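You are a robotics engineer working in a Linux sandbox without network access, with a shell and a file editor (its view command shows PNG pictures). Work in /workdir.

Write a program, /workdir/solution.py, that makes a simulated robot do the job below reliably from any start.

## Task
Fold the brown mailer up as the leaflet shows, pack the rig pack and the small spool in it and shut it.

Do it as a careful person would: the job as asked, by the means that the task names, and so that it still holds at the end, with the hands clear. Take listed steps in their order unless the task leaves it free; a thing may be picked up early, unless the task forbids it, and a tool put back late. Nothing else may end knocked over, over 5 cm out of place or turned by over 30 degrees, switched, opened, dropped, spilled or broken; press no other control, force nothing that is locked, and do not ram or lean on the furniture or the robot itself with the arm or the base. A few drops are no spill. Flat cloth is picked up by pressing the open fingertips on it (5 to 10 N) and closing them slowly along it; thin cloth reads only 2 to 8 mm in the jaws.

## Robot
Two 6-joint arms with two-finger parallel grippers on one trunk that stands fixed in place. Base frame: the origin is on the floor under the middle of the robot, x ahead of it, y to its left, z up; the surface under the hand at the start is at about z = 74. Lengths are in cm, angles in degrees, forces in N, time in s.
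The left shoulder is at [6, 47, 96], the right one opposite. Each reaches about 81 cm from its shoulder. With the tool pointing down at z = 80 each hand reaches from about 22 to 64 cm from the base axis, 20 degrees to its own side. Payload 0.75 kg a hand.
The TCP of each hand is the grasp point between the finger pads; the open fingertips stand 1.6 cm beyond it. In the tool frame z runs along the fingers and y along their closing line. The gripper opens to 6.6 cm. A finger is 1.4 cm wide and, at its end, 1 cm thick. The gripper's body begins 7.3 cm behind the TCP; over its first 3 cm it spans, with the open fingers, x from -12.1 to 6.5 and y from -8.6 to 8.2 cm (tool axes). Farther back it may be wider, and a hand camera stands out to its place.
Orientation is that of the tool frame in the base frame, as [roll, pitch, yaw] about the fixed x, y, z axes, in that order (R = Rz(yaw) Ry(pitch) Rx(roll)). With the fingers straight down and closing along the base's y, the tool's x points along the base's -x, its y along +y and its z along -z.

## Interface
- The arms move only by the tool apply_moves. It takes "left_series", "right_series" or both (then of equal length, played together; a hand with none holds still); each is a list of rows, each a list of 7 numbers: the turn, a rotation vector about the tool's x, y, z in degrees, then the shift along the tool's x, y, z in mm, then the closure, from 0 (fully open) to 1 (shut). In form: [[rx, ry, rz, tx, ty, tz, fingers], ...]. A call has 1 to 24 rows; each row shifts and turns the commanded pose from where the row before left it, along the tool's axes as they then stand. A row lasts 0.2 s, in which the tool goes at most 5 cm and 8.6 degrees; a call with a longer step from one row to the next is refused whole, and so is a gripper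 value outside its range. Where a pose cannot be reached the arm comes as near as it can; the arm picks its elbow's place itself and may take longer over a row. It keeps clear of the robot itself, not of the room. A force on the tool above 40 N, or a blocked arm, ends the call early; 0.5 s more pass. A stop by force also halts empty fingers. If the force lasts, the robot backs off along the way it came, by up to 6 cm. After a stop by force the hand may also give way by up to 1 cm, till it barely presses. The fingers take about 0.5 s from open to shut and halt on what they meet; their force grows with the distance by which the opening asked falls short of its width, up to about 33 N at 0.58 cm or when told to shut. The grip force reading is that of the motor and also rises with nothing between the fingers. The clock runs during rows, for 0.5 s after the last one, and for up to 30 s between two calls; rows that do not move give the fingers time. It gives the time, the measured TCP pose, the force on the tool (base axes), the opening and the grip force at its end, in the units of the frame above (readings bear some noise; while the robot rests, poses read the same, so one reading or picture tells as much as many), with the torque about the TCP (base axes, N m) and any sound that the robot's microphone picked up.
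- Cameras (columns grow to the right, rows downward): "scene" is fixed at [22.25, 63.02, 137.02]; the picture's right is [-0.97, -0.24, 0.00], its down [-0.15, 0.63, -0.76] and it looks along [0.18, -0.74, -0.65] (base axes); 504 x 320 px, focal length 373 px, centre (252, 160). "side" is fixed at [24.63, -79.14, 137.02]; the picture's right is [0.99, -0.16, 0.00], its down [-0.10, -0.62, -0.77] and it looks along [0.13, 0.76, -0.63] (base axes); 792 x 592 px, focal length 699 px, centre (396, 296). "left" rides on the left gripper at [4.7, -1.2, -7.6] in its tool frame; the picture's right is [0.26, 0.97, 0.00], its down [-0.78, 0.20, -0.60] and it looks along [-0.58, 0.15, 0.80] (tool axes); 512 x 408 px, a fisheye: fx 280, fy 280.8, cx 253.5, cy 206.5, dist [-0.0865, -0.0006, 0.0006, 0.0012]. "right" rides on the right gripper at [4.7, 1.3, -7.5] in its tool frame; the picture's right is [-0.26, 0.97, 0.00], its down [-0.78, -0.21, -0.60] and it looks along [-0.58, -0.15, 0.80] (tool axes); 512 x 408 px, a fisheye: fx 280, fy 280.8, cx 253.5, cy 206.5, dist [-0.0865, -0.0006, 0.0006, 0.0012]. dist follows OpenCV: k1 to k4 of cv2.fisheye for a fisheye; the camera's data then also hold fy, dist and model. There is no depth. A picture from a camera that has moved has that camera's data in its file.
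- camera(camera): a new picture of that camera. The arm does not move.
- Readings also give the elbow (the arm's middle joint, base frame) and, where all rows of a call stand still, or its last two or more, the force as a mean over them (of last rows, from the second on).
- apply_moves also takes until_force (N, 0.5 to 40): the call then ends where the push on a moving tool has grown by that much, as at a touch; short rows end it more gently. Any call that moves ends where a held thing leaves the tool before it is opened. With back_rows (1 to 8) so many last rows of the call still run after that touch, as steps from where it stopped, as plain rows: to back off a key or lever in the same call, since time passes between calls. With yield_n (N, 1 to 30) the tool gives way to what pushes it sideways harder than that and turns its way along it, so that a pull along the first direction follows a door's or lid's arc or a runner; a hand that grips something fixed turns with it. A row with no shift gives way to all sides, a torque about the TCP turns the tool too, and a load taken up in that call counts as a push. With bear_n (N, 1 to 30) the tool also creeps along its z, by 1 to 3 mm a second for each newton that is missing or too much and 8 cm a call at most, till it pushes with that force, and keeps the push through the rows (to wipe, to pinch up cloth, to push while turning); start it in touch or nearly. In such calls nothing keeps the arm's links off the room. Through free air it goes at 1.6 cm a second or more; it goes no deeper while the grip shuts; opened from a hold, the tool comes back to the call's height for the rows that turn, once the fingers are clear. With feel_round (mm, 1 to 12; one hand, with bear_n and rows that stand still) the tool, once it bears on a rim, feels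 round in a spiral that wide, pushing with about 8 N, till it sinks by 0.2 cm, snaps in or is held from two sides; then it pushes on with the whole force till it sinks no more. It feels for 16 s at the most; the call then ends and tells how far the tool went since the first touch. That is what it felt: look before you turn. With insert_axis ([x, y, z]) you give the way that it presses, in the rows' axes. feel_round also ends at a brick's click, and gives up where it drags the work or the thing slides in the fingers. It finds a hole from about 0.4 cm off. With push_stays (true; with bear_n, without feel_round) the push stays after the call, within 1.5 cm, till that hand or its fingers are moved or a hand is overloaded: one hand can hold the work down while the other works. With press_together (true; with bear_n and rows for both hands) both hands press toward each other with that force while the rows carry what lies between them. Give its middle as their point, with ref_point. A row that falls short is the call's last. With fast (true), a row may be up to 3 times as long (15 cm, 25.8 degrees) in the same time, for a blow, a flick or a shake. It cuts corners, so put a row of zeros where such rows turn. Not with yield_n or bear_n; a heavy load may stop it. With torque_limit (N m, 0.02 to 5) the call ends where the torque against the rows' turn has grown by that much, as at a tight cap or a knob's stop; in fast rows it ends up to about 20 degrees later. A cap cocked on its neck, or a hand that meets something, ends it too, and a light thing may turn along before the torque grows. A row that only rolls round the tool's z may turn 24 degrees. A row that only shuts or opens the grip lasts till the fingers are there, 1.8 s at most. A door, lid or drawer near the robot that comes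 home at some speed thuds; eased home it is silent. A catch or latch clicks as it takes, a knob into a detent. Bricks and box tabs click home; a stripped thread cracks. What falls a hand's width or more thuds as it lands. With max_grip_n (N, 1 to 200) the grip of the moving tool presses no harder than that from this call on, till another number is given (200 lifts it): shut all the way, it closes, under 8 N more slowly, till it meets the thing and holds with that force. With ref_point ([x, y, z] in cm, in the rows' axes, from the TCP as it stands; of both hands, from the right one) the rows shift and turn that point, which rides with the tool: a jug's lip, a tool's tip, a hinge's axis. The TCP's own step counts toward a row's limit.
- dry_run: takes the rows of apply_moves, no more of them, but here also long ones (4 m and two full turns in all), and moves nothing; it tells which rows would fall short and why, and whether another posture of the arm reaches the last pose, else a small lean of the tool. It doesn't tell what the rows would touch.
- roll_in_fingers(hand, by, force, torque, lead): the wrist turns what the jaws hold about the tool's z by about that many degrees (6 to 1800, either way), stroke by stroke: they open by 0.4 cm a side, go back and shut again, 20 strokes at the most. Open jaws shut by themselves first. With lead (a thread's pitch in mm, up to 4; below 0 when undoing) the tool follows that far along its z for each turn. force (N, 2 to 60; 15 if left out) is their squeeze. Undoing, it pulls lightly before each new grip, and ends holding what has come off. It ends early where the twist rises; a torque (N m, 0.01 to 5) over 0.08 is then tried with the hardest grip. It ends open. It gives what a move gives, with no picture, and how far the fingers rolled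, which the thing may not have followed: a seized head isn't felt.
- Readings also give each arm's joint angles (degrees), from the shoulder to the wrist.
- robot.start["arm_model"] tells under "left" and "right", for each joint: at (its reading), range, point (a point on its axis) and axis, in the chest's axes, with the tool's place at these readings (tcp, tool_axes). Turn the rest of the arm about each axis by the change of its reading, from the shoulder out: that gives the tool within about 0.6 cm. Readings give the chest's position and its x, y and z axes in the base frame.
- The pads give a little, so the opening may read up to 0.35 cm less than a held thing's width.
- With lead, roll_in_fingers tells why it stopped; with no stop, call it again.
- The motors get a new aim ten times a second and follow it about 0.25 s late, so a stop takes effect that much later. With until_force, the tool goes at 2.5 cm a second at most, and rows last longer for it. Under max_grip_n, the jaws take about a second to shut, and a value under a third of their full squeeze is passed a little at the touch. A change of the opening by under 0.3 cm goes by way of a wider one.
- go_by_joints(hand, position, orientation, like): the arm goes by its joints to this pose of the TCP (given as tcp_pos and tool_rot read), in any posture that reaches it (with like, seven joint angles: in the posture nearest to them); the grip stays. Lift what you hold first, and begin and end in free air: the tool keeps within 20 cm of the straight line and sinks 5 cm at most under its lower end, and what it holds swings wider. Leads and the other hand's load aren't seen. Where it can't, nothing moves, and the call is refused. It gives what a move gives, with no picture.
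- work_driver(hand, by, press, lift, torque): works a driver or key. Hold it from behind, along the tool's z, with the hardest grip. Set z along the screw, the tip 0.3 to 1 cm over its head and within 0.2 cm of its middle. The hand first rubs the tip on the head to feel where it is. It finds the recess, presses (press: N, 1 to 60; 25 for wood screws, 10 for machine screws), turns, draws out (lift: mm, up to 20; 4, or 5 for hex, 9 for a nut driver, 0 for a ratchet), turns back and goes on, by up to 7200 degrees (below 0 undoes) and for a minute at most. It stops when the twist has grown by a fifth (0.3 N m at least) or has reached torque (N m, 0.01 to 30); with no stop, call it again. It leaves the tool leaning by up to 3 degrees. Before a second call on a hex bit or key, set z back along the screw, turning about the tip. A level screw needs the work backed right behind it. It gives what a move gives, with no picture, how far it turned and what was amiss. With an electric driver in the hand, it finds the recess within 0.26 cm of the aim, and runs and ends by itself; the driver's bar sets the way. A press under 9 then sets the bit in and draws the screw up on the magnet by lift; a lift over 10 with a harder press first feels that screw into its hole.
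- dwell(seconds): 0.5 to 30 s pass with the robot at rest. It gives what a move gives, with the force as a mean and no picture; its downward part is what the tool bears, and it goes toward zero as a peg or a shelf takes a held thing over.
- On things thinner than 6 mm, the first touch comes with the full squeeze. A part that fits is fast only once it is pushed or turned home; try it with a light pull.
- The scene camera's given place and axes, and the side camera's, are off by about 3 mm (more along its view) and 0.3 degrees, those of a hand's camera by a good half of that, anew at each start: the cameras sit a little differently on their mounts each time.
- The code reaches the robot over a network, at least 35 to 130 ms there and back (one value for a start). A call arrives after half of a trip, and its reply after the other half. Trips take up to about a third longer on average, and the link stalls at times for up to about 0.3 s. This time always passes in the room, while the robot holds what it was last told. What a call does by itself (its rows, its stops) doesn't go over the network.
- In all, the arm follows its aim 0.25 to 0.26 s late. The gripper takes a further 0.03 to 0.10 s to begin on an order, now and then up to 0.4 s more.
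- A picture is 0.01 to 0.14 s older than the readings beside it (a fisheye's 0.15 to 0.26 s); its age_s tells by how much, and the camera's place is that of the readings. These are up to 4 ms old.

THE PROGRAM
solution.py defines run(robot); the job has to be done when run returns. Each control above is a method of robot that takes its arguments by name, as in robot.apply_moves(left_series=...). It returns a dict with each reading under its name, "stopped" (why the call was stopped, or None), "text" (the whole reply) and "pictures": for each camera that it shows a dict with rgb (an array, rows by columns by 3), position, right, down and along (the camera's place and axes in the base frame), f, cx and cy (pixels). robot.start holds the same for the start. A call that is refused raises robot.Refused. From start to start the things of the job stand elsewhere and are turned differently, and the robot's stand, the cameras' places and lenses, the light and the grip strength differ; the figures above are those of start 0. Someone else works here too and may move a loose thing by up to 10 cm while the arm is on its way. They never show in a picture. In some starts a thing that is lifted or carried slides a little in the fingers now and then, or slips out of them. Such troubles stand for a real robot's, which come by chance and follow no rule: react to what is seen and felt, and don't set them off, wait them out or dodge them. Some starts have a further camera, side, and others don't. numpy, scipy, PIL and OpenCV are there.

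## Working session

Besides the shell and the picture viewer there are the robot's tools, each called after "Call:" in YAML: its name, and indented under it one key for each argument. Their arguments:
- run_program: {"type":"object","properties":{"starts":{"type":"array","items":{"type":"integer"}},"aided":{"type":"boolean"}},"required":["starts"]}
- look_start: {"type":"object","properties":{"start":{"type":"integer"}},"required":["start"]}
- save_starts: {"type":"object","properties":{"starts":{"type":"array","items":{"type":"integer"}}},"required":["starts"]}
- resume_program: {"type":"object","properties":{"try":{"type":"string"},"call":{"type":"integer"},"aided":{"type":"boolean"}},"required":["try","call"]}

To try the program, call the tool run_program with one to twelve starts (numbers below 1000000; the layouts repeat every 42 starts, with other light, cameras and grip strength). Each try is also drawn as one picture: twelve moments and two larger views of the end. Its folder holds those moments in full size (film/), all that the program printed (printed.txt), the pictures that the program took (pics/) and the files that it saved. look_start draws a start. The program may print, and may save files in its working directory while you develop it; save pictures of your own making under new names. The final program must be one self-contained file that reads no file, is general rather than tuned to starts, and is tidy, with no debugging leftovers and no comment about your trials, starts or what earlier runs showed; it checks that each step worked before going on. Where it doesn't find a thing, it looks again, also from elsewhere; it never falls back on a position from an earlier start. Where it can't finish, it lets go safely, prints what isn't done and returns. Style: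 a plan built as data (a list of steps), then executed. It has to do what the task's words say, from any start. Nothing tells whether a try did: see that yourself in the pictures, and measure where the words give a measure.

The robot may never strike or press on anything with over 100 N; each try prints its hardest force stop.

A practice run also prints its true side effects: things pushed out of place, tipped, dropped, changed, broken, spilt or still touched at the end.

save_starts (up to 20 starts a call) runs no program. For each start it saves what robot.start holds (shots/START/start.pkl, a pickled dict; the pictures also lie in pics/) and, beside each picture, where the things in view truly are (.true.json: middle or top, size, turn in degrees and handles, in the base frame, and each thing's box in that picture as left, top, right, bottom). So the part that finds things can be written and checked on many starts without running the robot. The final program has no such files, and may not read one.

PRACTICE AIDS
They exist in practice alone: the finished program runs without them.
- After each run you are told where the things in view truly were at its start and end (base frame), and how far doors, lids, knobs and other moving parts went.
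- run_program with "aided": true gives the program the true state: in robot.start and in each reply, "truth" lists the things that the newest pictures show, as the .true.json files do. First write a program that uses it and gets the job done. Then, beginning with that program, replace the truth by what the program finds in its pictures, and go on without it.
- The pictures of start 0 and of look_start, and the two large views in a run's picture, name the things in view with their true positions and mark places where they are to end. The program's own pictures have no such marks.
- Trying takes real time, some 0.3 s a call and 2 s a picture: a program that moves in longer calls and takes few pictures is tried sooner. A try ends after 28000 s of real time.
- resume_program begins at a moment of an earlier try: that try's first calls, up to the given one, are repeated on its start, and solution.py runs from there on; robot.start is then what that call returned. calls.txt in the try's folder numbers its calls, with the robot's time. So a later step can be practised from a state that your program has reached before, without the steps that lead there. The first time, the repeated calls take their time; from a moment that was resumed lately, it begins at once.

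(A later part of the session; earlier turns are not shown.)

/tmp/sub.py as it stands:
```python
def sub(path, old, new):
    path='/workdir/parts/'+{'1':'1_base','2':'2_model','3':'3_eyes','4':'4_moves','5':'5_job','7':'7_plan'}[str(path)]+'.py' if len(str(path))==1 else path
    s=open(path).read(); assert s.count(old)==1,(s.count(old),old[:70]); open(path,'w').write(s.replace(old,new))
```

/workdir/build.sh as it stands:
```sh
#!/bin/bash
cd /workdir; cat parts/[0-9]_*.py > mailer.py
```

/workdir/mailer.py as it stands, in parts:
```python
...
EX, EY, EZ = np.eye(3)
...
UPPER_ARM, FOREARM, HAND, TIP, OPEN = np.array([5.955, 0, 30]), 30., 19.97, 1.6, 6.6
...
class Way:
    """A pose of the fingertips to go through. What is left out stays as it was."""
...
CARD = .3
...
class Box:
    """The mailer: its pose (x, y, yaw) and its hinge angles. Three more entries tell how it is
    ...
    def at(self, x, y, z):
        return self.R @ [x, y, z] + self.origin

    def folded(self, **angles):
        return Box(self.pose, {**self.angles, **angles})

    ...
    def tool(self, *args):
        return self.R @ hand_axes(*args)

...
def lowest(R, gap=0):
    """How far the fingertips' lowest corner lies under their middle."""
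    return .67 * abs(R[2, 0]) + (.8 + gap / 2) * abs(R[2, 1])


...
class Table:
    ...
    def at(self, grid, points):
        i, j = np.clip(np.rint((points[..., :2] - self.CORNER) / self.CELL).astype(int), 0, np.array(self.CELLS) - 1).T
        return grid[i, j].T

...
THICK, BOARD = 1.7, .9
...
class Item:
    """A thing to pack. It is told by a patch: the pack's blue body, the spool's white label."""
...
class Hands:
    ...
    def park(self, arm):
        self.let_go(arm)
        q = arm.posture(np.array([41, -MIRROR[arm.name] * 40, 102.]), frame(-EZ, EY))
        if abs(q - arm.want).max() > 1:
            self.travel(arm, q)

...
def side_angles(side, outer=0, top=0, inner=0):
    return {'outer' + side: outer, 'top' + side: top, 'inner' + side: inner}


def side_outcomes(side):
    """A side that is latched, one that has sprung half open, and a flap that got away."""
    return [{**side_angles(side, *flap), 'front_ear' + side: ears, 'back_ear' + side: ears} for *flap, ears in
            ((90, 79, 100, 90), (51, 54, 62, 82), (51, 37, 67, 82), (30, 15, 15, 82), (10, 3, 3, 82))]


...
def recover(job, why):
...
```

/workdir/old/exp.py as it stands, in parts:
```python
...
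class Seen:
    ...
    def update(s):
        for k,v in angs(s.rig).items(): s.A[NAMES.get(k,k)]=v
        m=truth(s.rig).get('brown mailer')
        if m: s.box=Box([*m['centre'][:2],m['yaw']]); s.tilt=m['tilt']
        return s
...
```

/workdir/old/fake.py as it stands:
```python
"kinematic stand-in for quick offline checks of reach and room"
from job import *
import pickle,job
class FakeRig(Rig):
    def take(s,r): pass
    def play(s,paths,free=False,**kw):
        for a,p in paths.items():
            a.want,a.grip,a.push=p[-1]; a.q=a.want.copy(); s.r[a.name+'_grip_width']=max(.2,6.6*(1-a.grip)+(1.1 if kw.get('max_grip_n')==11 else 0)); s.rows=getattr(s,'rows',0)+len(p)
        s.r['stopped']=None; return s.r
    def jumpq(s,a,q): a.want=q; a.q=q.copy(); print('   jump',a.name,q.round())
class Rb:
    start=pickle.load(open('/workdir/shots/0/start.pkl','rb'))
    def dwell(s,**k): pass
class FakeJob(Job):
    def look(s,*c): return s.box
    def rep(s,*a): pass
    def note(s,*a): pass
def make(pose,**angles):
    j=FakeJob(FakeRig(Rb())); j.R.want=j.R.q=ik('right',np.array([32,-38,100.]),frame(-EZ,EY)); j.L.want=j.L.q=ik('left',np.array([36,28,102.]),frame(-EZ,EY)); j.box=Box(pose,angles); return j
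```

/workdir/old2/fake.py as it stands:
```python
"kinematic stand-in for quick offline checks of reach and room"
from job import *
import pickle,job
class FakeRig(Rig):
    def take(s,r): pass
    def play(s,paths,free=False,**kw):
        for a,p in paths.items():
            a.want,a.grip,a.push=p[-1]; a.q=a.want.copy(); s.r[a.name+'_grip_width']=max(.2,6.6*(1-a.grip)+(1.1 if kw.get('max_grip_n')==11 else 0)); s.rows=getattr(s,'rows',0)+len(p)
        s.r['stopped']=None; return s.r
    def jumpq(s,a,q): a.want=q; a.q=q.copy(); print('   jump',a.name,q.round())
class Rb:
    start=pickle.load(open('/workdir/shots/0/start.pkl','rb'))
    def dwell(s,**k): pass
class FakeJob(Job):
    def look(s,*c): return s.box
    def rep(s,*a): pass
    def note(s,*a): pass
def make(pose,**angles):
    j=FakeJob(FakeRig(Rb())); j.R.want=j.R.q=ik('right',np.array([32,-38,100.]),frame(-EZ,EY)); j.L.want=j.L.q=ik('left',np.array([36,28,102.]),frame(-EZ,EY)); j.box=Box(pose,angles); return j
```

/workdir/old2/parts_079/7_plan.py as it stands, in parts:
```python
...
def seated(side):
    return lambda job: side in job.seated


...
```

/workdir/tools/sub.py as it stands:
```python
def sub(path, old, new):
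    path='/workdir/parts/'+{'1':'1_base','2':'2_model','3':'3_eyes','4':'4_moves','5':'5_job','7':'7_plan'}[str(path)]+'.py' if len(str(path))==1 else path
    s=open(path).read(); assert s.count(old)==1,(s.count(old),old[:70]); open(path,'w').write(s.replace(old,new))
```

```bash
cd /workdir && cat last.sh; for s in 21 5; do echo == $s; sed -n '/^tuck_in/,$p' runs/083_start$s/log.txt | cut -c1-150 | head -40; done; cat parts/2_model.py | sed -n 1,110p
```

```text
#!/bin/bash
# last.sh [start] [from-line-pattern]: log of the newest try
d=$(ls -d /workdir/runs/*_start${1:-*} | tail -1); echo $d; sed -n "/${2:-.}/,\$p" $d/log.txt | sed 's/\[ */[/; s/  */ /g' | awk '/^[a-zA-Z]/{printf "\n%s",$0;next}{printf " ;%s",$0}' | cut -c1-${3:-420}; echo
== 21
tuck_in c400
    ~r w0.62/18 F-2,1,-2 wL=100 lid=16 beL=89 oL=90
    90,12 
    @404 35.1,13.9,-96 lid=15 TILT1 <tL-13 iR+10 tR-8>
    ~l w3.89/4 F-1,0,3 tuck=114 lid=73 front=84 feL=89 wR=103
    ~l w6.38/0 F-4,-3,30 lid=84 tuck=91
    @414 34.3,14.4,-98 lid=83 tuck=90 feL=89 feR=89 wR=103  <feL-10 tL-14 iR+12>
press_lid c417
    90 
    @419  iR=99  <feL-9 oR+5 tL-14>
    ~l w0.03/18 F-2,-4,35 lid=86 wL=105
    @426  lid=91 tuck=86 wL=122  <feL-9 oR+9 tL-14 wL-20>
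    RESCUE
ALL DONE
end call 429 t=631 real=1525/1427
== 5
tuck_in c375
    ~r w0.72/11 F-2,2,-1 wL=94 lid=13 beL=89
    90,12 
    @379 33.2,13.8,-92 lid=13 beL=95 feR=89 TILT4 <tR-13 tL-9>
    stop 385 row 9 (left hand): left the tool
    ~l w3.98/2 F-2,-2,1 tuck=102 lid=46 wR=103 front=84
    stop 387 row 8 (left hand): left the tool
    ~l w6.53/0 F-4,-1,28 lid=89 tuck=86 feL=89
    @393 32.2,13.9,-95 lid=89 tuck=86 iL=88 wR=103  <tR-9 tL-7 iL-23>
press_lid c396
    90 
    @398  beL=89  <tR-10 tL-7 iL-23>
    stop 402 row 14 (left hand): 44 N 
    STUCK 
    @405    <tR-9 tL-5 iL-23 front+6>
press_lid c408
    90 
    @412    <tR-10 tL-6 iL-23 front+7 tuck-6>
    stop 416 row 14 (left hand): 44 N 
    STUCK 
    @419  iR=89  <tR-9 tL-6 iL-23 feL+6 front+7 wR-6>
press_lid c422
    90 
    @426    <tR-10 tL-7 iL-23 feL+7 front+8 wR-7>
    stop 430 row 14 (left hand): 44 N 
    STUCK 
    @433  tR=90  <[-0.4  0.2 -0.4]tR-8 tL-7 iL-23 feL+7 front+8 wR-8>
press_lid c436
    90 
    @440    <[-0.3  0.2 -0.5]tR-9 oL+5 tL-8 iL-23 feL+8 front+7 wR-8>
    stop 444 row 13 (left hand): 44 N 
    STUCK 
    @447 32.7,13.4,-95   <tR-7 oL+6 tL-8 wL-5 iL-24 feL+9 front+7 wR-9>
FAILED folding the wings and the tuck flap in and shutting the lid
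end call 450 t=647 real=1502/1385
# ---------------------------------------------------------------- shapes

SIDE = {'L': -1, 'R': 1}
CARD = .3


def mirrored(points):
    return [(-x, y) for x, y in points[::-1]]


def blank():
    """The outline of each panel in the flat blank, and the hinges as (parent, point, way out)."""
    halves = {'base': [(8.83, -5.15), (8.83, 5.15)], 'front': [(8.5, -10.95), (8.5, -5.15)],
              'back': [(8.5, 5.15), (8.5, 10.95)], 'lid': [(7.68, 10.95), (7.68, 20.96)],
              'tuck': [(7.3, 20.96), (7.3, 24), (7, 25.1), (6.2, 25.9), (5.1, 26.2)]}
    outlines = {name: half + mirrored(half) for name, half in halves.items()}
    hinges = {'front': ('base', (0, -5.15), (0, -1)), 'back': ('base', (0, 5.15), (0, 1)),
              'lid': ('back', (0, 10.95), (0, 1)), 'tuck': ('lid', (0, 20.96), (0, 1))}
    ear = [(8.5, 5.5), (13.1, 5.5), (13.3, 6), (13.3, 9.2), (10.8, 10.65), (8.5, 10.8)]
    paired = {'back_ear': ('back', ear), 'front_ear': ('front', [(x, -y) for x, y in ear[::-1]]),
              'outer': ('base', [(8.83, -5.3), (14.62, -5.3), (14.62, 5.3), (8.83, 5.3)]),
              'top': ('outer{}', [(14.62, -4.95), (15.31, -4.95), (15.31, 4.95), (14.62, 4.95)]),
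              'inner': ('top{}', [(15.31, -4.92), (20.95, -4.6), (20.95, 4.6), (15.31, 4.92)]),
              'wing': ('lid', [(7.68, 11.1), (9, 11.55), (10.3, 12.4), (11.5, 13.7), (12.7, 15.5), (12.7, 18.65),
                               (7.68, 20.4)])}
    for (name, (parent, points)), (side, sign) in product(paired.items(), SIDE.items()):
        outlines[name + side] = points if sign > 0 else mirrored(points)
        hinges[name + side] = parent.format(side), (sign * points[0][0], 0), (sign, 0)
    return {name: np.array(points, float) for name, points in outlines.items()}, hinges


OUTLINES, HINGES = blank()
PANELS = list(OUTLINES)


def borders():
    """For each panel the lines (nx, ny, -d) that bound it."""
    lines = np.zeros((len(PANELS), 10, 3), np.float32)
    for row, points in zip(lines, OUTLINES.values()):
        out = unit(np.roll(points, -1, 0) - points)[:, ::-1] * [1, -1]
        row[:] = np.resize(np.c_[out, -(out * points).sum(1)], row.shape)
    return lines


BORDERS = borders()


def beyond(flat, panels=slice(None)):
    """How far points (panel, point, xy) lie outside their panels' outlines."""
    lines = BORDERS[panels]
    return (lines[..., :2] @ np.swapaxes(flat[..., :2], -1, -2) + lines[..., 2:]).max(-2)


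def rest_after(angle):
    """Where a crease springs back to after it was held at an angle."""
    return .635 * np.sign(angle) * max(abs(angle) - 15, 0)


class Box:
    """The mailer: its pose (x, y, yaw) and its hinge angles. Three more entries tell how it is
    held: lift, tip (raises the right end) and rock (raises the front)."""

    def __init__(self, pose, angles=()):
        self.pose = np.array(pose, float)
        self.angles = {**dict.fromkeys([*HINGES, 'lift', 'tip', 'rock'], 0.), **dict(angles)}
        tip, rock = self['tip'], self['rock']
        self.R = turn(EZ * self.pose[2]) @ turn([-rock, -tip, 0])
        self.origin = np.array([*self.pose[:2], TABLE + self['lift'] + 8.98 * abs(sind(tip)) + 5.3 * abs(sind(rock))])
        self.placed = {'base': (self.R, self.at(0, 0, CARD / 2))}

    def __getitem__(self, name):
        return self.angles[name]

    def at(self, x, y, z):
        return self.R @ [x, y, z] + self.origin

    def folded(self, **angles):
        return Box(self.pose, {**self.angles, **angles})

    def moved(self, pose):
        return Box(pose, self.angles)

    def panel(self, name):
        """The rotation and shift that take the flat blank's points to this panel's place."""
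        if name not in self.placed:
            parent, (x, y), (dx, dy) = HINGES[name]
            R, shift = self.panel(parent)
            folded = R @ turn([dy * self[name], -dx * self[name], 0])
            self.placed[name] = folded, shift + (R - folded) @ [x, y, 0]
        return self.placed[name]

    def on(self, name, x, y, z=0):
        R, shift = self.panel(name)
        return R @ [x, y, z] + shift

    @cached_property
    def frames(self):
        return tuple(np.array(column, np.float32) for column in zip(*map(self.panel, PANELS)))

    def rim(self):
        """Points along all panels' edges; the base's come first."""
        return np.vstack([np.linspace(points, np.roll(points, 1, 0), 4, endpoint=False).reshape(-1, 2)
                          @ self.panel(name)[0][:, :2].T + self.panel(name)[1] for name, points in OUTLINES.items()])

    def tool(self, *args):
        return self.R @ hand_axes(*args)

    def pinch(self, name, at, azimuth, sign):
        """A hand that lies in a panel's plane and comes from an azimuth of the flat blank."""
        R = self.panel(name)[0]
```

```bash
cd /workdir && cat > /tmp/e.py <<'EOF'
from sub import sub
sub(3,"Item('rig pack', 5., False, .16, -3.5), Item('small spool', 5.4, True, .08, 2.8)","Item('rig pack', 5., False, .16, -2.5), Item('small spool', 5.4, True, .08, 3.7)")
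sub(5,"(THICK / 2 - lowest(R) - .3)","(THICK / 2 - lowest(R) - .6)")
sub(5,"box.at(slot, 0, CARD + .3 + THICK / 2)","box.at(slot, 0, CARD + .9 + THICK / 2)")
sub(5,"above = p0 + 3.5 * EZ, p1 + 8 * (EZ","above = p0 + 3.5 * EZ, p1 + 7.4 * (EZ")
sub(5,"[Way(gap=item.width + .5, rows=3, box=brushed), Way(above, step=2), Way(above + 5 * EZ)])",
      "[Way(gap=item.width + .35, rows=4, box=brushed), Way(p1 + (above - p1) / 4, step=1), Way(gap=4, rows=3), Way(above),\n             Way(above + 5 * EZ, gap=OPEN)])")
sub(5,"for slope in (26, 30, 36, 44)]","for slope in (26, 30, 33, 36)]")
sub(4,"self.box, self.others, self.table, self.grips = Box((38, 15, -90)), [], None, {}",
      "self.box, self.others, self.table, self.grips = Box((38, 15, -90)), [], None, {}\n        self.settled = {}       # the angles of hinges that are fast")
sub(4,'''        """Fit the mailer to new pictures."""
        box = self.box
''','''        """Fit the mailer to new pictures."""
        box = self.box.folded(**self.settled)
''')
sub(5,"""            self.seated.add(side)
""","""            self.seated.add(side)
            self.settled.update(side_outcomes(side)[0], **side_angles(side, 90, 91, 88))
        if len(self.seated) == 2:
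            self.settled.update(front=87, back=90)
""")
sub(5,"Way(p + 2.4 * EZ), Way(p, step=.5), Way(push=-26 * EZ, rows=5), Way(rows=3),\n                     Way(p + .4",
      "Way(p + 2.4 * EZ), Way(p, step=.5), Way(push=-(12 + 5 * self.attempt) * EZ, rows=5),\n                     Way(rows=3), Way(p + .4")
sub(5,"p, R = self.box.at(0, -3.3, 6.1), self.box.tool(0, 0, spin)","p, R = self.box.at(0, -3.3, 6.25), self.box.tool(0, 0, spin)")
sub(7,"""    for arm in (job.left, job.right):
        job.park(arm)
""","""    for arm in sorted((job.left, job.right), key=lambda arm: arm in job.grips):
        for _ in range(2):
            try:
                job.park(arm)
            except (Stuck, robot.Refused) as why:
                recover(job, why)
""")
EOF
PYTHONPATH=tools python /tmp/e.py && ./build.sh && cat scan.py | head -50 && cat fake.py | head -60
```

```text
import sys; sys.path.insert(0,'/workdir')
from fake import *
tables=pickle.load(open('/workdir/ck/tables.pkl','rb'))
_ap=Job.approach; CH=[]
def approach(s,arm,*a,**k):
    try: return _ap(s,arm,*a,**k)
    finally: CH.append(OUT[-1])
Job.approach=approach
for s in map(int,sys.argv[1:]):
    j=make(s,tables[s]); CH.clear(); t=time.time()
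    try: why=dry(j)
    except Exception as e: why=traceback.format_exc()[-300:]
    low={}
    for k,r,what,key,pose in CH:
        if r<(-.15 if k[:4] in("rais",) else .25): low[k]='%.1f %s'%(r,what[:6])
    print(s,'%ds'%(time.time()-t),'; '.join(f'{k} {v}' for k,v in low.items()),'=> '+why if why else '',flush=True)
"kinematic stand-in: runs the plan with ideal outcomes, to check reach and room"
import sys,pickle,time; sys.path[:0]=['/workdir','/workdir/tools']
import harness; from harness import *
from common import load
OUT=[]
class Rb:
    class Refused(Exception): pass
class FakeRig(Rig):
    rows_n=holding=0
    def play(s,paths,squeeze=200,**kw):
        for a,p in paths.items():
            a.want,a.gap,a.push=p[-1]; a.q=a.want.copy(); a.width=max(s.holding or .3,a.gap+(1.1 if squeeze<20 else 0)); s.holding=s.holding if a.gap>0 else 0; s.rows_n+=len(p)
    def jump(s,a,q): a.want=q; a.q=q.copy()
    def wait(s,t): pass
mailer.Rig=FakeRig
class FakeJob(Job):
    def observe(s,states,doubt): return states[0]
    def choose(s,arm,*a,**k):
        r=super().choose(arm,*a,**k); OUT.append((s.key,r[0],r[1][4:],r[2],s.box.pose)); return r
    def spot(s,item): s.rig.holding=item.width; return s.items[item.name]
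    def fetch(s,item,place): super().fetch(item,place); s.rig.holding=0; s.items[item.name]=np.r_[s.box.at(item.slot,0,1.15),0]
    def off_middle(s,item): return NOTHING
    def latch(s,arm,side,*k): super().latch(arm,side,*k); s.latched.add(side)
    def find_item(s,item): return s.items[item.name]
class Open:
    def room(s,p): return 9
    room_to_lie=lambda s,r:9
def make(start,table=None):
    d,T=load(start); rb=Rb(); rb.start=d; j=FakeJob(rb); m=T['brown mailer']; j.box=Box([*m['centre'][:2],m['yaw']]); j.table=table or Open(); j.key=''
    j.items={n:np.array([*T[n]['centre'],T[n]['yaw']]) for n in('rig pack','small spool')}
    j.park(j.right); return j
def dry(j,first=1,last=99):
    for stage in PLAN[first:last]:
        for step in stage.steps:
            j.key=step.act.__name__+''.join(' '+str(getattr(a,'name',a)) for a in step.args[:1])
            for j.attempt in range(step.tries):
                if step.done(j): break
                try: step.act(j,*step.args)
                except Stuck as e: return f'{j.key}: {e} at {j.box.pose}'
            if not step.done(j): return f'{j.key} not done'
if __name__=='__main__':
    j=make(int(sys.argv[1])); t=time.time(); print(dry(j),time.time()-t,j.rig.rows_n)
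    for o in OUT: print(o[0],'%.1f'%o[1],o[2],str(o[3]).replace('np.float64',''),o[4])
```

```bash
cd /workdir && (OMP_NUM_THREADS=1 nohup python scan.py $(seq 0 41) > /tmp/scan.txt 2>&1 &) ; sleep 60; cat /tmp/scan.txt
```

```text
0 23s  
1 22s  
```

Call:
run_program:
  starts: [42,53,44,49]
  aided: true

```text
start 42: the program ran to its end; ended at 787 s after 498 calls; force stops 2, the hardest at 41 N; side effects: none; picture: runs/084_start42/film.png
truly, at the start (base frame, cm): brown mailer middle [35.6, 3.3, 74.1], turned -72.0 degrees; rig pack middle [41.0, -31.7, 75.7], turned -92.0 degrees; brown mailer inside top [36.0, 3.5, 74.3], turned -72.0 degrees; small spool middle [31.7, -31.4, 75.7], turned -92.0 degrees; blue beaded hook middle [41.2, -47.6, 75.6], turned -96.0 degrees; red beaded hook middle [50.9, -46.2, 75.6], turned -76.0 degrees; yellow beaded hook middle [32.7, -45.8, 75.6], turned -82.0 degrees; order board middle [36.5, -31.6, 74.4], turned -92.0 degrees; brown mailer front wall middle [28.0, 0.9, 74.1], turned to 0.0 degrees (shut 90.0, open 0.0); brown mailer back wall middle [43.3, 5.8, 74.1], turned to -0.0 degrees (shut 90.0, open 0.0); brown mailer right outer wall middle [39.2, -7.9, 74.1], turned to -0.0 degrees (shut 90.0, open 0.0); brown mailer right front ear middle [31.3, -9.3, 74.1], turned to -0.0 degrees (shut 90.0, open 0.0); brown mailer right back ear middle [46.4, -4.5, 74.1], turned to 0.0 degrees (shut 90.0, open 0.0); brown mailer right wall top middle [40.1, -11.0, 74.1], turned to -0.0 degrees (shut 90.0, open 0.0); brown mailer left outer wall middle [32.1, 14.5, 74.1], turned to -0.0 degrees (shut 90.0, open 0.0); brown mailer left front ear middle [24.8, 11.2, 74.1], turned to -0.0 degrees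 (shut 90.0, open 0.0)
truly, at the end (base frame, cm): brown mailer middle [38.6, 16.2, 74.1], turned -105.0 degrees; rig pack middle [38.6, 19.9, 75.1], turned -17.0 degrees; brown mailer inside top [39.0, 16.1, 74.3], turned -105.0 degrees; small spool middle [37.1, 12.6, 75.1], turned 94.0 degrees; brown mailer left lid wing middle [43.7, 22.7, 84.9], turned to 92.8 degrees (shut 90.0, open 0.0); brown mailer tuck flap middle [41.3, 15.4, 91.0], turned to 61.6 degrees (shut 90.0, open 0.0); brown mailer left wall top middle [40.8, 24.4, 79.9], turned to 92.3 degrees (shut 90.0, open 0.0); blue beaded hook middle [41.2, -47.6, 75.6], turned -96.0 degrees; yellow beaded hook middle [32.7, -45.8, 75.6], turned -82.0 degrees; red beaded hook middle [50.9, -46.2, 75.6], turned -76.0 degrees; order board middle [36.5, -31.6, 74.4], turned -92.0 degrees; brown mailer left outer wall middle [40.9, 24.7, 77.1], turned to 89.5 degrees (shut 90.0, open 0.0); brown mailer left front ear middle [38.0, 25.2, 76.9], turned to 89.4 degrees (shut 90.0, open 0.0); brown mailer left inner wall middle [40.7, 24.0, 77.1], turned to 87.0 degrees (shut 90.0, open 0.0); brown mailer lid middle [43.7, 14.8, 84.9], turned to 5.6 degrees (shut 90.0, open 0.0); yellow rig braid middle [34.0, -56.3, 75.0]
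truly, parts that move: brown mailer front wall turns from 90 (shut) to 0 (open) degrees: 0 at the start, 0 to 154 on the way, 89.1 at the end; brown mailer back wall turns from 90 (shut) to 0 (open) degrees: -0 at the start, -0.3 to 133.3 on the way, 86.6 at the end; brown mailer right outer wall turns from 90 (shut) to 0 (open) degrees: -0 at the start, -0.1 to 90.5 on the way, 89.5 at the end; brown mailer right front ear turns from 90 (shut) to 0 (open) degrees: -0 at the start, -47 to 146.7 on the way, 89.4 at the end; brown mailer right back ear turns from 90 (shut) to 0 (open) degrees: 0 at the start, -2 to 156.2 on the way, 89.4 at the end; brown mailer right wall top turns from 90 (shut) to 0 (open) degrees: -0 at the start, -0.1 to 98.4 on the way, 92.1 at the end; brown mailer left outer wall turns from 90 (shut) to 0 (open) degrees: -0 at the start, -0 to 90.5 on the way, 89.5 at the end; brown mailer left front ear turns from 90 (shut) to 0 (open) degrees: -0 at the start, -47 to 146.6 on the way, 89.4 at the end
FAILED folding the wings and the tuck flap in and shutting the lid

start 53: the program ran to its end; ended at 699 s after 444 calls; force stops 1, the hardest at 40 N; side effects: none; picture: runs/084_start53/film.png
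truly, at the start (base frame, cm): brown mailer middle [40.9, 15.8, 74.1], turned -96.0 degrees; rig pack middle [46.9, -14.2, 75.7], turned -85.0 degrees; brown mailer inside top [41.3, 15.7, 74.3], turned -96.0 degrees; small spool middle [37.6, -15.0, 75.7], turned -85.0 degrees; brown mailer front wall middle [32.9, 16.5, 74.1], turned to 0.0 degrees (shut 90.0, open 0.0); brown mailer left front ear middle [34.1, 27.2, 74.1], turned to -0.0 degrees (shut 90.0, open 0.0); brown mailer left outer wall middle [42.0, 27.5, 74.1], turned to -0.0 degrees (shut 90.0, open 0.0); order board middle [42.4, -14.6, 74.4], turned -85.0 degrees; brown mailer left wall top middle [42.4, 30.7, 74.1], turned to -0.0 degrees (shut 90.0, open 0.0); brown mailer back wall middle [48.9, 15.0, 74.1], turned to -0.0 degrees (shut 90.0, open 0.0); brown mailer left back ear middle [49.8, 25.7, 74.1], turned to 0.0 degrees (shut 90.0, open 0.0); brown mailer right inner wall middle [39.1, -2.3, 74.1], turned to -0.0 degrees (shut 90.0, open 0.0); brown mailer left inner wall middle [42.7, 33.8, 74.1], turned to -0.0 degrees (shut 90.0, open 0.0); brown mailer right front ear middle [32.0, 5.8, 74.1], turned to -0.0 degrees (shut 90.0, open 0.0); brown mailer right outer wall middle [39.7, 4.1, 74.1], turned to -0.0 degrees (shut 90.0, open 0.0); brown mailer right wall top middle [39.4, 0.8, 74.1], turned to -0.0 degrees (shut 90.0, open 0.0)
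truly, at the end (base frame, cm): brown mailer middle [32.7, 15.6, 74.1], turned -97.0 degrees; blue beaded hook middle [41.2, -37.6, 75.6], turned -96.0 degrees; brown mailer left wall top middle [33.8, 24.1, 79.9], turned to 92.4 degrees (shut 90.0, open 0.0); red beaded hook middle [50.9, -36.2, 75.6], turned -76.0 degrees; yellow beaded hook middle [32.7, -35.8, 75.6], turned -82.0 degrees; blue rig braid middle [42.0, -47.8, 75.0]; rig parts board middle [42.0, -47.5, 74.7], turned -90.0 degrees; yellow rig braid middle [34.0, -46.3, 75.0]; red rig braid middle [50.8, -46.9, 75.0]; brown mailer left outer wall middle [33.8, 24.4, 77.1], turned to 89.5 degrees (shut 90.0, open 0.0); brown mailer left lid wing middle [34.0, 22.9, 77.6], turned to 99.4 degrees (shut 90.0, open 0.0); brown mailer left inner wall middle [33.7, 23.7, 77.1], turned to 86.9 degrees (shut 90.0, open 0.0); brown mailer left front ear middle [30.6, 24.5, 77.1], turned to 89.4 degrees (shut 90.0, open 0.0); yellow lead weight middle [34.6, -54.7, 75.7], turned -104.0 degrees; blue lead weight middle [42.0, -57.2, 75.7], turned -80.0 degrees; red lead weight middle [51.0, -55.7, 75.7], turned -95.0 degrees
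truly, parts that move: brown mailer front wall turns from 90 (shut) to 0 (open) degrees: 0 at the start, 0 to 152.5 on the way, 84.1 at the end; brown mailer left front ear turns from 90 (shut) to 0 (open) degrees: -0 at the start, -41.6 to 139.9 on the way, 89.4 at the end; brown mailer left outer wall turns from 90 (shut) to 0 (open) degrees: -0 at the start, -0.1 to 90.5 on the way, 89.5 at the end; brown mailer left wall top turns from 90 (shut) to 0 (open) degrees: -0 at the start, -0.1 to 95.4 on the way, 92.4 at the end; brown mailer back wall turns from 90 (shut) to 0 (open) degrees: -0 at the start, -0.1 to 134.9 on the way, 88 at the end; brown mailer left back ear turns from 90 (shut) to 0 (open) degrees: 0 at the start, -15.6 to 156.3 on the way, 89.4 at the end; brown mailer right inner wall turns from 90 (shut) to 0 (open) degrees: -0 at the start, -0.1 to 109.5 on the way, 87.8 at the end; brown mailer left inner wall turns from 90 (shut) to 0 (open) degrees: -0 at the start, -0 to 110.2 on the way, 86.9 at the end

start 44: the program ran to its end; ended at 742 s after 493 calls; force stops 0; side effects: none; picture: runs/084_start44/film.png
truly, at the start (base frame, cm): brown mailer middle [32.1, 1.8, 74.1], turned -85.0 degrees; rig pack middle [48.4, -17.0, 75.7], turned -14.0 degrees; brown mailer inside top [32.5, 1.8, 74.3], turned -85.0 degrees; small spool middle [46.1, -26.0, 75.7], turned -14.0 degrees; brown mailer left outer wall middle [31.1, 13.5, 74.1], turned to -0.0 degrees (shut 90.0, open 0.0); brown mailer left back ear middle [39.1, 13.2, 74.1], turned to 0.0 degrees (shut 90.0, open 0.0); brown mailer left wall top middle [30.8, 16.7, 74.1], turned to -0.0 degrees (shut 90.0, open 0.0); brown mailer back wall middle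 [40.2, 2.5, 74.1], turned to -0.0 degrees (shut 90.0, open 0.0); brown mailer left front ear middle [23.3, 11.8, 74.1], turned to -0.0 degrees (shut 90.0, open 0.0); brown mailer left inner wall middle [30.6, 19.8, 74.1], turned to -0.0 degrees (shut 90.0, open 0.0); brown mailer front wall middle [24.1, 1.1, 74.1], turned to 0.0 degrees (shut 90.0, open 0.0); brown mailer left lid wing middle [47.2, 12.9, 74.1], turned to 0.0 degrees (shut 90.0, open 0.0); brown mailer lid middle [48.0, 3.1, 74.1], turned to -0.0 degrees (shut 90.0, open 0.0); brown mailer right back ear middle [40.9, -8.2, 74.1], turned to 0.0 degrees (shut 90.0, open 0.0); brown mailer right outer wall middle [33.1, -9.9, 74.1], turned to -0.0 degrees (shut 90.0, open 0.0); brown mailer right front ear middle [25.2, -9.6, 74.1], turned to -0.0 degrees (shut 90.0, open 0.0)
truly, at the end (base frame, cm): brown mailer middle [42.4, 15.7, 74.1], turned -87.0 degrees; rig pack middle [44.8, 17.2, 75.1], turned 3.0 degrees; brown mailer inside top [42.8, 15.7, 74.3], turned -87.0 degrees; small spool middle [45.0, 10.7, 75.1], turned 39.0 degrees; brown mailer left lid wing middle [42.7, 23.4, 82.6], turned to 92.9 degrees (shut 90.0, open 0.0); brown mailer tuck flap middle [40.3, 15.6, 89.8], turned to -2.8 degrees (shut 90.0, open 0.0); red beaded hook middle [45.9, -46.2, 75.6], turned -76.0 degrees; brown mailer left wall top middle [41.9, 24.2, 79.9], turned to 91.9 degrees (shut 90.0, open 0.0); blue beaded hook middle [36.2, -47.6, 75.6], turned -96.0 degrees; brown mailer left outer wall middle [41.8, 24.6, 77.1], turned to 89.5 degrees (shut 90.0, open 0.0); yellow beaded hook middle [27.7, -45.8, 75.6], turned -82.0 degrees; brown mailer left inner wall middle [41.9, 23.9, 77.1], turned to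 87.4 degrees (shut 90.0, open 0.0); brown mailer lid middle [44.8, 15.9, 83.9], turned to 42.2 degrees (shut 90.0, open 0.0); red rig braid middle [45.8, -56.9, 75.0]; blue rig braid middle [37.1, -57.8, 75.0]; rig parts board middle [37.0, -57.5, 74.7], turned -90.0 degrees
truly, parts that move: brown mailer left outer wall turns from 90 (shut) to 0 (open) degrees: -0 at the start, -0 to 90.5 on the way, 89.5 at the end; brown mailer left back ear turns from 90 (shut) to 0 (open) degrees: 0 at the start, -14.3 to 148 on the way, 89.4 at the end; brown mailer left wall top turns from 90 (shut) to 0 (open) degrees: -0 at the start, -0 to 97.6 on the way, 91.9 at the end; brown mailer back wall turns from 90 (shut) to 0 (open) degrees: -0 at the start, -0.2 to 133.4 on the way, 86 at the end; brown mailer left front ear turns from 90 (shut) to 0 (open) degrees: -0 at the start, -31.3 to 142.4 on the way, 89.4 at the end; brown mailer left inner wall turns from 90 (shut) to 0 (open) degrees: -0 at the start, -0 to 111 on the way, 87.4 at the end; brown mailer front wall turns from 90 (shut) to 0 (open) degrees: 0 at the start, 0 to 149.6 on the way, 84.5 at the end; brown mailer left lid wing turns from 90 (shut) to 0 (open) degrees: 0 at the start, 0 to 162.6 on the way, 92.9 at the end
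FAILED folding the wings and the tuck flap in and shutting the lid

start 49: the program ran to its end; ended at 663 s after 438 calls; force stops 0; side effects: none; picture: runs/084_start49/film.png
truly, at the start (base frame, cm): brown mailer middle [33.1, 13.1, 74.1], turned -73.0 degrees; rig pack middle [37.9, -22.4, 75.7], turned -104.0 degrees; brown mailer inside top [33.5, 13.3, 74.3], turned -73.0 degrees; small spool middle [28.8, -20.2, 75.7], turned -104.0 degrees; order board middle [33.5, -21.3, 74.4], turned -104.0 degrees; brown mailer right inner wall middle [38.6, -4.1, 74.1], turned to -0.0 degrees (shut 90.0, open 0.0); brown mailer right wall top middle [37.6, -1.1, 74.1], turned to -0.0 degrees (shut 90.0, open 0.0); brown mailer right outer wall middle [36.7, 1.9, 74.1], turned to -0.0 degrees (shut 90.0, open 0.0); brown mailer right front ear middle [28.8, 0.5, 74.1], turned to -0.0 degrees (shut 90.0, open 0.0); red beaded hook middle [45.9, -36.2, 75.6], turned -76.0 degrees; brown mailer right back ear middle [43.9, 5.3, 74.1], turned to 0.0 degrees (shut 90.0, open 0.0); blue beaded hook middle [36.2, -37.6, 75.6], turned -96.0 degrees; yellow beaded hook middle [27.7, -35.8, 75.6], turned -82.0 degrees; brown mailer front wall middle [25.5, 10.7, 74.1], turned to 0.0 degrees (shut 90.0, open 0.0); brown mailer left front ear middle [22.4, 21.0, 74.1], turned to -0.0 degrees (shut 90.0, open 0.0); brown mailer left outer wall middle [29.6, 24.4, 74.1], turned to -0.0 degrees (shut 90.0, open 0.0)
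truly, at the end (base frame, cm): brown mailer middle [32.7, 14.5, 74.1], turned -94.0 degrees; rig pack middle [30.9, 17.7, 75.1], turned -7.0 degrees; red beaded hook middle [45.9, -36.2, 75.6], turned -76.0 degrees; blue beaded hook middle [36.2, -37.6, 75.6], turned -96.0 degrees; red rig braid middle [45.8, -46.9, 75.0]; blue rig braid middle [37.0, -47.8, 75.0]; brown mailer left wall top middle [33.3, 23.0, 79.9], turned to 91.5 degrees (shut 90.0, open 0.0); rig parts board middle [37.0, -47.5, 74.7], turned -90.0 degrees; yellow beaded hook middle [27.7, -35.8, 75.6], turned -82.0 degrees; yellow rig braid middle [29.0, -46.3, 75.0]; brown mailer left lid wing middle [33.8, 22.2, 78.4], turned to 88.7 degrees (shut 90.0, open 0.0); brown mailer left back ear middle [36.5, 22.8, 77.1], turned to 89.4 degrees (shut 90.0, open 0.0); brown mailer left outer wall middle [33.4, 23.4, 77.1], turned to 89.4 degrees (shut 90.0, open 0.0); brown mailer left inner wall middle [33.3, 22.7, 77.1], turned to 87.8 degrees (shut 90.0, open 0.0); red lead weight middle [46.0, -55.7, 75.7], turned -95.0 degrees; brown mailer left front ear middle [30.2, 23.3, 77.1], turned to 89.4 degrees (shut 90.0, open 0.0)
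truly, parts that move: brown mailer right inner wall turns from 90 (shut) to 0 (open) degrees: -0 at the start, -0.1 to 109.9 on the way, 87.8 at the end; brown mailer right wall top turns from 90 (shut) to 0 (open) degrees: -0 at the start, -0 to 97.8 on the way, 91.4 at the end; brown mailer right outer wall turns from 90 (shut) to 0 (open) degrees: -0 at the start, -0.1 to 90.5 on the way, 89.4 at the end; brown mailer right front ear turns from 90 (shut) to 0 (open) degrees: -0 at the start, -34.6 to 140.5 on the way, 89.4 at the end; brown mailer right back ear turns from 90 (shut) to 0 (open) degrees: 0 at the start, -2.3 to 154.8 on the way, 89.4 at the end; brown mailer front wall turns from 90 (shut) to 0 (open) degrees: 0 at the start, 0 to 150.5 on the way, 84.2 at the end; brown mailer left front ear turns from 90 (shut) to 0 (open) degrees: -0 at the start, -34.6 to 157.7 on the way, 89.4 at the end; brown mailer left outer wall turns from 90 (shut) to 0 (open) degrees: -0 at the start, -0 to 90.5 on the way, 89.4 at the end
```

```bash
cd /workdir; for s in 42 53 44 49; do ./last.sh $s "^pack rig" 520; done; cat /tmp/scan.txt | awk 'NF>2'
```

```text
/workdir/runs/084_start42

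pack rig pack c362 ; item right [40.8 -31.4 75.8 86.6] <[-0.2 0.3 0. -1.4]>  ; 20,86.6,270,21  ; item right [40.2 -31.9 75.8 88.1] <[-0.8 -0.2 0. 0.1]>  ; @370 tL=91 iL=88  ; inhand [-0.5 -0.2 0. ] true [-1. -0.2 -0.2] ; item right [31.5 12.9 75.8 -4.1] <[-0.1 -0.1 0.7 -1.1]> inbox [-3. 0.1 1.1]
pack small spool c376 ; item scene [31.6 -31.6 75.8 -0.2] <[-0.1 -0.2 0. 0. ]>  ; 20,160,90,-15  ; item right [31.3 -31.6 75.8 -675. ] <[-0.4 -0.2 0. 0. ]>  ; @385 front=84 back=84  ; inhand [0.3 -0.1 0. ] true [ 0.1 -0.1 -0.2] ; item right [31. 6.5 75.8 -480. ] <[-0.1 -0. 0.7 0. ]> inbox [ 3.6 -0. 1.1]
hold_lid c391 ; 170,7.41,1  ; @394 <iR+5> ; @401 32.5,12.5,-90 front=87 lid=0 
clasp_lid c404 ; 18,-1  ; ~r w0.76/9 F6,-4,2 wR=172 tR=93 tL=93 beR=89 back=84 iR=87 oR=90 iL=87 oL=90 ; @413 33.3,13.1,-92 wR=172 <tR-5 wR-172 lid+8> ; RESCUE
fold_wing c416 ; 18,1  ; @418 front=84  ; @425 front=87 lid=-3 wL=93 
tuck_in c428 ; ~r w0.71/6 F-2,2,-1 wL=93 lid=14 beL=89 ; 90,12  ; @432 33.8,14.1,-95 front=84 lid=14 TILT1  ; stop 438 row 15 (left hand): left the tool ; ~l w4.00/9 F-5,0,21 tuck=97 lid=62 front=89 wR=103 feL=89 ; stop 441 row 10 (left hand): 41 N  ; ~l w6.58/1 F-1,0,7 tuck=75 lid=37 ; STUCK  ; @442 36.4,13.3,-99 front=89 back=90 lid=37 tuck=75 iR=88 wR=103 
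reopen c445 ; 30,180  ; @450 38.0,15.5,-100 lid=22 tuck=63 <tL-5> ; 22,270  ; ~r w0.01/26 F5,0,18 feR=90 lid=22 tuck=63 back=90 ; refused go_by_joints it found no way there; nothing moved ; refused go_by_joints it found no way there; nothing moved ; 125,2.1,-1 
clasp_lid c477 ; 18,-1  ; @480 back=84 lid=8 <back+5 wR-5 beL-5 iL+5 lid-8> ; ~r w0.77/7 F7,-3,3 wR=172 lid=6 back=86 ; @486 38.4,16.1,-100 lid=4 wR=172 <wR-7>
tuck_in c489 ; ~r w0.70/6 F-4,3,0 lid=19 ; 90,-12 -1.2 other  ; STUCK the left arm has no room for the other arm ; @492 38.5,16.2,-105 wR=104 <LOST> ; RESCUE
FAILED folding the wings and the tuck flap in and shutting the lid
end call 495 t=773 real=1797/1642

/workdir/runs/084_start53

pack rig pack c329 ; item side [46.7 -14.6 75.8 95.5] <[-0.2 -0.4 0. 0.5]>  ; 20,95.5,270,21  ; item right [44.8 -15.2 75.8 96.6] <[-2.1 -1. 0. 1.6]>  ; 20,96.6,270,21  ; item right [46.4 -14.6 75.8 95.6] <[-0.5 -0.4 0. 0.6]>  ; 20,95.6,270,21  ; item right [46.5 -14.5 75.8 95.8] <[-0.4 -0.3 0. 0.8]>  ; @344 tL=91 iL=88 <iR+5> ; inhand [0.2 -0.1 0. ] true [-0.1 0. -0.1] ; item right [31.6 12.4 75.8 -3.4] <[ 0.1 -0.4 0.7 -0.4]> inbox [-3.3 0.1 1.1]
pack small spool c350 ; item scene [37.5 -15.5 75.8 599.8] <[-0.1 -0.5 0. 0. ]>  ; 20,160,270,8  ; item right [37. -16. 75.8 7.5] <[-0.6 -1. 0. 0. ]>  ; @358 back=86 <iR+5> ; inhand [-0.6 -0. 0. ] true [-0.6 0.1 -0.3] ; item right [31.6 6. 75.8 479.9] <[ 0.1 -0.2 0.7 0. ]> inbox [3.3 0.2 1.1]
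hold_lid c364 ; 170,7.41,1  ; @374 32.7,12.5,-90 lid=0 
clasp_lid c377 ; 18,1  ; ~r w0.67/14 F7,-3,2 wR=172 tR=92 beR=89 tL=93 iR=88 back=84 oR=90 iL=87 oL=90 ; @385 33.1,13.5,-92 lid=-3 wR=172 <tL-5>
fold_wing c388 ; 18,1  ; @390 <tL-5> ; @397 wL=94 <tL-6 wL-13>
fold_wing c400 ; 18,1  ; @402 <tL-5 wL-5> ; @409 wL=100 <tL-6>
tuck_in c412 ; ~r w0.56/28 F-2,3,-1 wL=100 lid=13 beL=89 ; 90,12  ; @416 33.7,14.9,-96 lid=12 TILT4 <tL-7 wR-10> ; ~l w4.61/4 F0,6,4 tuck=116 lid=18 feR=89 ; ~l w3.91/4 F0,0,0 lid=74 front=84 feL=89 wR=103 back=87 ; ~l w6.59/0 F0,0,12 lid=95 tuck=84 ; @426 32.6,15.3,-97 lid=95 tuck=84 wR=101 <tL-5 lid-5>
press_lid c429 ; 90 
ALL DONE
end call 441 t=686 real=1801/1464

/workdir/runs/084_start44

pack rig pack c346 ; item scene [49.6 -16.6 74.8 -12.9] <[ 1.2 0.4 -0.9 1.1]>  ; 20,-12.9,90,-21  ; item right [48.5 -17.1 75.8 -13.6] <[ 0.1 -0.1 0. 0.4]>  ; @355 iL=88 <iR+6> ; inhand [0.3 -0.2 0. ] true [ 0.2 -0.1 0. ] ; item right [31.3 12.9 75.8 -4.5] <[ 0.1 -0. 0.7 -0.5]> inbox [-2.6 -0. 1.1]
pack small spool c361 ; item right [46.8 -27.9 74.8 -824.7] <[ 0.7 -1.9 -0.9 0. ]>  ; 20,320,90,-8  ; item right [46. -26.2 75.8 789.2] <[-0.1 -0.2 0. 0. ]>  ; 20,320,90,-8  ; item right [46.3 -26. 75.8 -795. ] <[0.2 0. 0. 0. ]>  ; @370 back=85 <iR+6> ; inhand [0.1 -0.2 0. ] true [-0. -0. 0.2] ; item right [31. 6.8 75.8 -480. ] <[ 0. -0.1 0.7 0. ]> inbox [ 3.5 -0.2 1.1]
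hold_lid c376 ; 170,7.41,1  ; @386 32.8,12.4,-90 lid=0 
clasp_lid c389 ; 18,1  ; @394 TILT1 <tL-5> ; ~r w0.71/9 F8,-3,2 wR=172 tR=93 beR=89 tL=93 back=84 iR=86 oR=90 iL=87 oL=90 ; @400 33.0,13.2,-91 wR=172 <tL-7 tR-5>
fold_wing c403 ; 18,1  ; @405 <tL-6> ; @412 lid=-3 wL=93 <tL-6>
tuck_in c415 ; ~r w0.63/9 F-2,1,-1 wL=93 lid=15 beL=89 ; 90,12  ; @419 32.7,14.3,-93 lid=14 TILT1 <tL-6> ; @429 36.1,14.2,-93 back=89 lid=54 tuck=21 wR=103 
reopen c432 ; 22,180  ; @438 36.2,12.7,-87 tuck=25 <[-0.2 0.4 -0.9]oR+9> ; 22,180  ; @442 <tL+5 oR+5> ; ~r w0.01/26 F7,-2,13 feR=91 wR=103 front=84 tuck=25 lid=54 back=89 feL=89 ; 170,2.5,1  ; ~l w2.38/0 F-33,-8,12 wR=126 tuck=51 ; STUCK the left hand missed the tuck ; @456 36.7,13.3,-86 tuck=33 
reopen c459 ; 22,180  ; @462 back=86 <tL+5> ; ~r w0.01/26 F1,-1,14 wR=103 tuck=33 back=86 ; 170,2.5,1  ; @468 back=90 
clasp_lid c477 ; 10,1  ; @482 42.7,15.2,-83 lid=36 tuck=-2 TILT5 <LOST> ; RESCUE ; -99.0 joints ; STUCK the right arm has no room for the joints ; @487 42.6,15.7,-87 lid=42 
FAILED folding the wings and the tuck flap in and shutting the lid
end call 490 t=732 real=1690/1544

/workdir/runs/084_start49

pack rig pack c339 ; item right [37.6 -22.9 75.8 77.3] <[-0.3 -0.5 0. 1.3]>  ; 20,77.3,270,27  ; item right [37. -22.9 75.8 74.8] <[-0.9 -0.5 0. -1.2]>  ; @348 tL=91  ; inhand [-0.6 -0.3 0. ] true [-0.9 -0.2 -0.1] ; item right [31.6 12.3 75.8 -6.5] <[ 0.1 -0.8 0.7 -2.5]> inbox [-3. 0.1 1.1]
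pack small spool c354 ; item side [28.6 -20.5 75.8 0.1] <[-0.2 -0.3 0. 0. ]>  ; 20,160,270,8  ; item right [28.2 -21.2 75.8 -532.5] <[-0.6 -1. 0. 0. ]>  ; @364 front=84 back=84  ; inhand [-0.8 -0.2 0. ] true [-1. -0.1 -0.1] ; item right [31.4 6.6 75.8 -480. ] <[-0.1 -0.2 0.7 0. ]> inbox [3.5 0.2 1.1]
hold_lid c370 ; 170,7.41,1  ; @380 32.8,12.5,-90 front=87 lid=0 TILT1 
clasp_lid c383 ; 18,1  ; ~r w0.72/8 F7,-2,2 wR=172 tR=92 beR=89 tL=92 back=84 iR=88 oR=90 iL=88 oL=90 ; @391 33.2,13.3,-91 lid=-4 wR=172 TILT1 <tR-6 tL-5>
fold_wing c394 ; 10,1  ; @396 front=84 TILT1 <tL-6> ; @403 front=87 wL=82 TILT1 <wL+15 lid+12 tL-6>
tuck_in c406 ; ~r w0.68/7 F-2,2,-1 wL=82 lid=10 beL=89 ; 90,12  ; @410 33.5,14.4,-94 front=84 lid=10 TILT3 <wL+14 wR-8 lid+8> ; ~l w4.94/4 F2,6,2 tuck=116 lid=18 ; ~l w3.79/4 F0,0,2 tuck=107 lid=76 front=84 wL=88 feL=89 wR=103 back=87 ; ~l w6.52/0 F-5,0,24 lid=88 tuck=89 ; @420 32.4,14.7,-95 lid=88 tuck=87 wL=89 wR=103 <wL+6 tuck+13>
press_lid c423 ; 90  ; @425 <tuck+12> ; ~l w0.00/25 F-5,-4,22 tuck=86 back=84 ; @432 32.6,14.3,-94 
ALL DONE
end call 435 t=650 real=1501/1365

3 18s crease_front 0.1 stand 
16 18s crease_front 0.1 joints; pack rig pack -99.0 joints => pack rig pack: the right arm has no room for the joints at [ 31.    9.5 -92. ]
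27 5s ratchet front -0.6 stand => ratchet front: the left arm has no room for the stand at [ 31.8  16.7 -93. ]
33 20s hold_back -0.2 things 
34 13s crease_front 0.1 stand 
41 19s ratchet front -0.1 stand 
```

```bash
cd /workdir && cat tools/raw.py; sed -n '/^tuck_in/,/^reopen/p' runs/084_start44/log.txt; sed -n 415,432p runs/084_start44/calls.txt | cut -c1-200; sed -n 428,445p runs/084_start42/calls.txt | cut -c1-200; ls runs/084_start44/pics | tail -60 | tr '\n' ' '
```

```text
"raw.py COLS H RUN:START:CALL[:cam,cam]... -> /tmp/m.png"
import sys; sys.path[:0]=['/workdir/tools']
from looks import *
im=[]
for spec in sys.argv[3:]:
    parts=spec.split(':'); run,L=load_look(':'.join(parts[:3]))
    centre=np.r_[(L['box'] if 'box' in L else L['true'] or L['states'][0])[0][:2],80]
    for v in views(run,L):
        if len(parts)<4 or v.name in parts[3]:
            h=int(sys.argv[2]); t=tile(v,v.raw[...,::-1],centre,h); t=np.pad(t,((0,0),(0,max(0,h*5//4-t.shape[1])),(0,0)))[:,:h*5//4]
            im.append(cv2.putText(np.ascontiguousarray(t),spec+' '+v.name,(5,15),0,.5,(0,255,255),1))
c=int(sys.argv[1]); sheet([im[i:i+c] for i in range(0,len(im),c)])
tuck_in c415
    ~r w0.63/9 F-2,1,-1 wL=93 lid=15 beL=89
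    90,12 
    @419 32.7,14.3,-93 lid=14 TILT1 <tL-6>
    @429 36.1,14.2,-93 back=89 lid=54 tuck=21 wR=103  
reopen c432
415 612.2 s camera
416 616.9 s apply_moves
417 622.7 s apply_moves
418 624.9 s apply_moves
419 625.0 s camera
420 625.1 s camera
421 625.2 s camera
422 625.3 s camera
423 629.5 s apply_moves
424 632.2 s apply_moves
425 636.0 s apply_moves
426 638.6 s apply_moves
427 643.7 s dwell
428 645.3 s apply_moves
429 645.4 s camera
430 645.5 s camera
431 645.6 s camera
432 645.7 s camera
428 654.6 s camera
429 658.3 s apply_moves
430 664.1 s apply_moves
431 667.1 s apply_moves
432 667.3 s camera
433 667.4 s camera
434 667.6 s camera
435 667.7 s camera
436 672.1 s apply_moves
437 674.8 s apply_moves
438 678.2 s apply_moves
439 679.8 s go_by_joints
440 682.2 s apply_moves
441 684.9 s apply_moves
442 685.0 s camera
443 685.1 s camera
444 685.3 s camera
445 685.5 s camera
455_right.json 455_right.png 461_scene.json 461_scene.png 462_side.json 462_side.png 463_right.json 463_right.png 465_scene.json 465_scene.png 466_side.json 466_side.png 467_right.json 467_right.png 471_scene.json 471_scene.png 472_side.json 472_side.png 473_left.json 473_left.png 474_right.json 474_right.png 479_scene.json 479_scene.png 480_side.json 480_side.png 481_left.json 481_left.png 482_right.json 482_right.png 485_scene.json 485_scene.png 486_side.json 486_side.png 487_right.json 487_right.png 491_scene.json 491_scene.png 492_side.json 492_side.png 493_left.json 493_left.png 494_right.json 494_right.png 505_scene.json 505_scene.png 506_side.json 506_side.png 507_left.json 507_left.png 508_right.json 508_right.png 510_scene.json 510_scene.png 511_side.json 511_side.png 512_left.json 512_left.png 513_right.json 513_right.png 
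```

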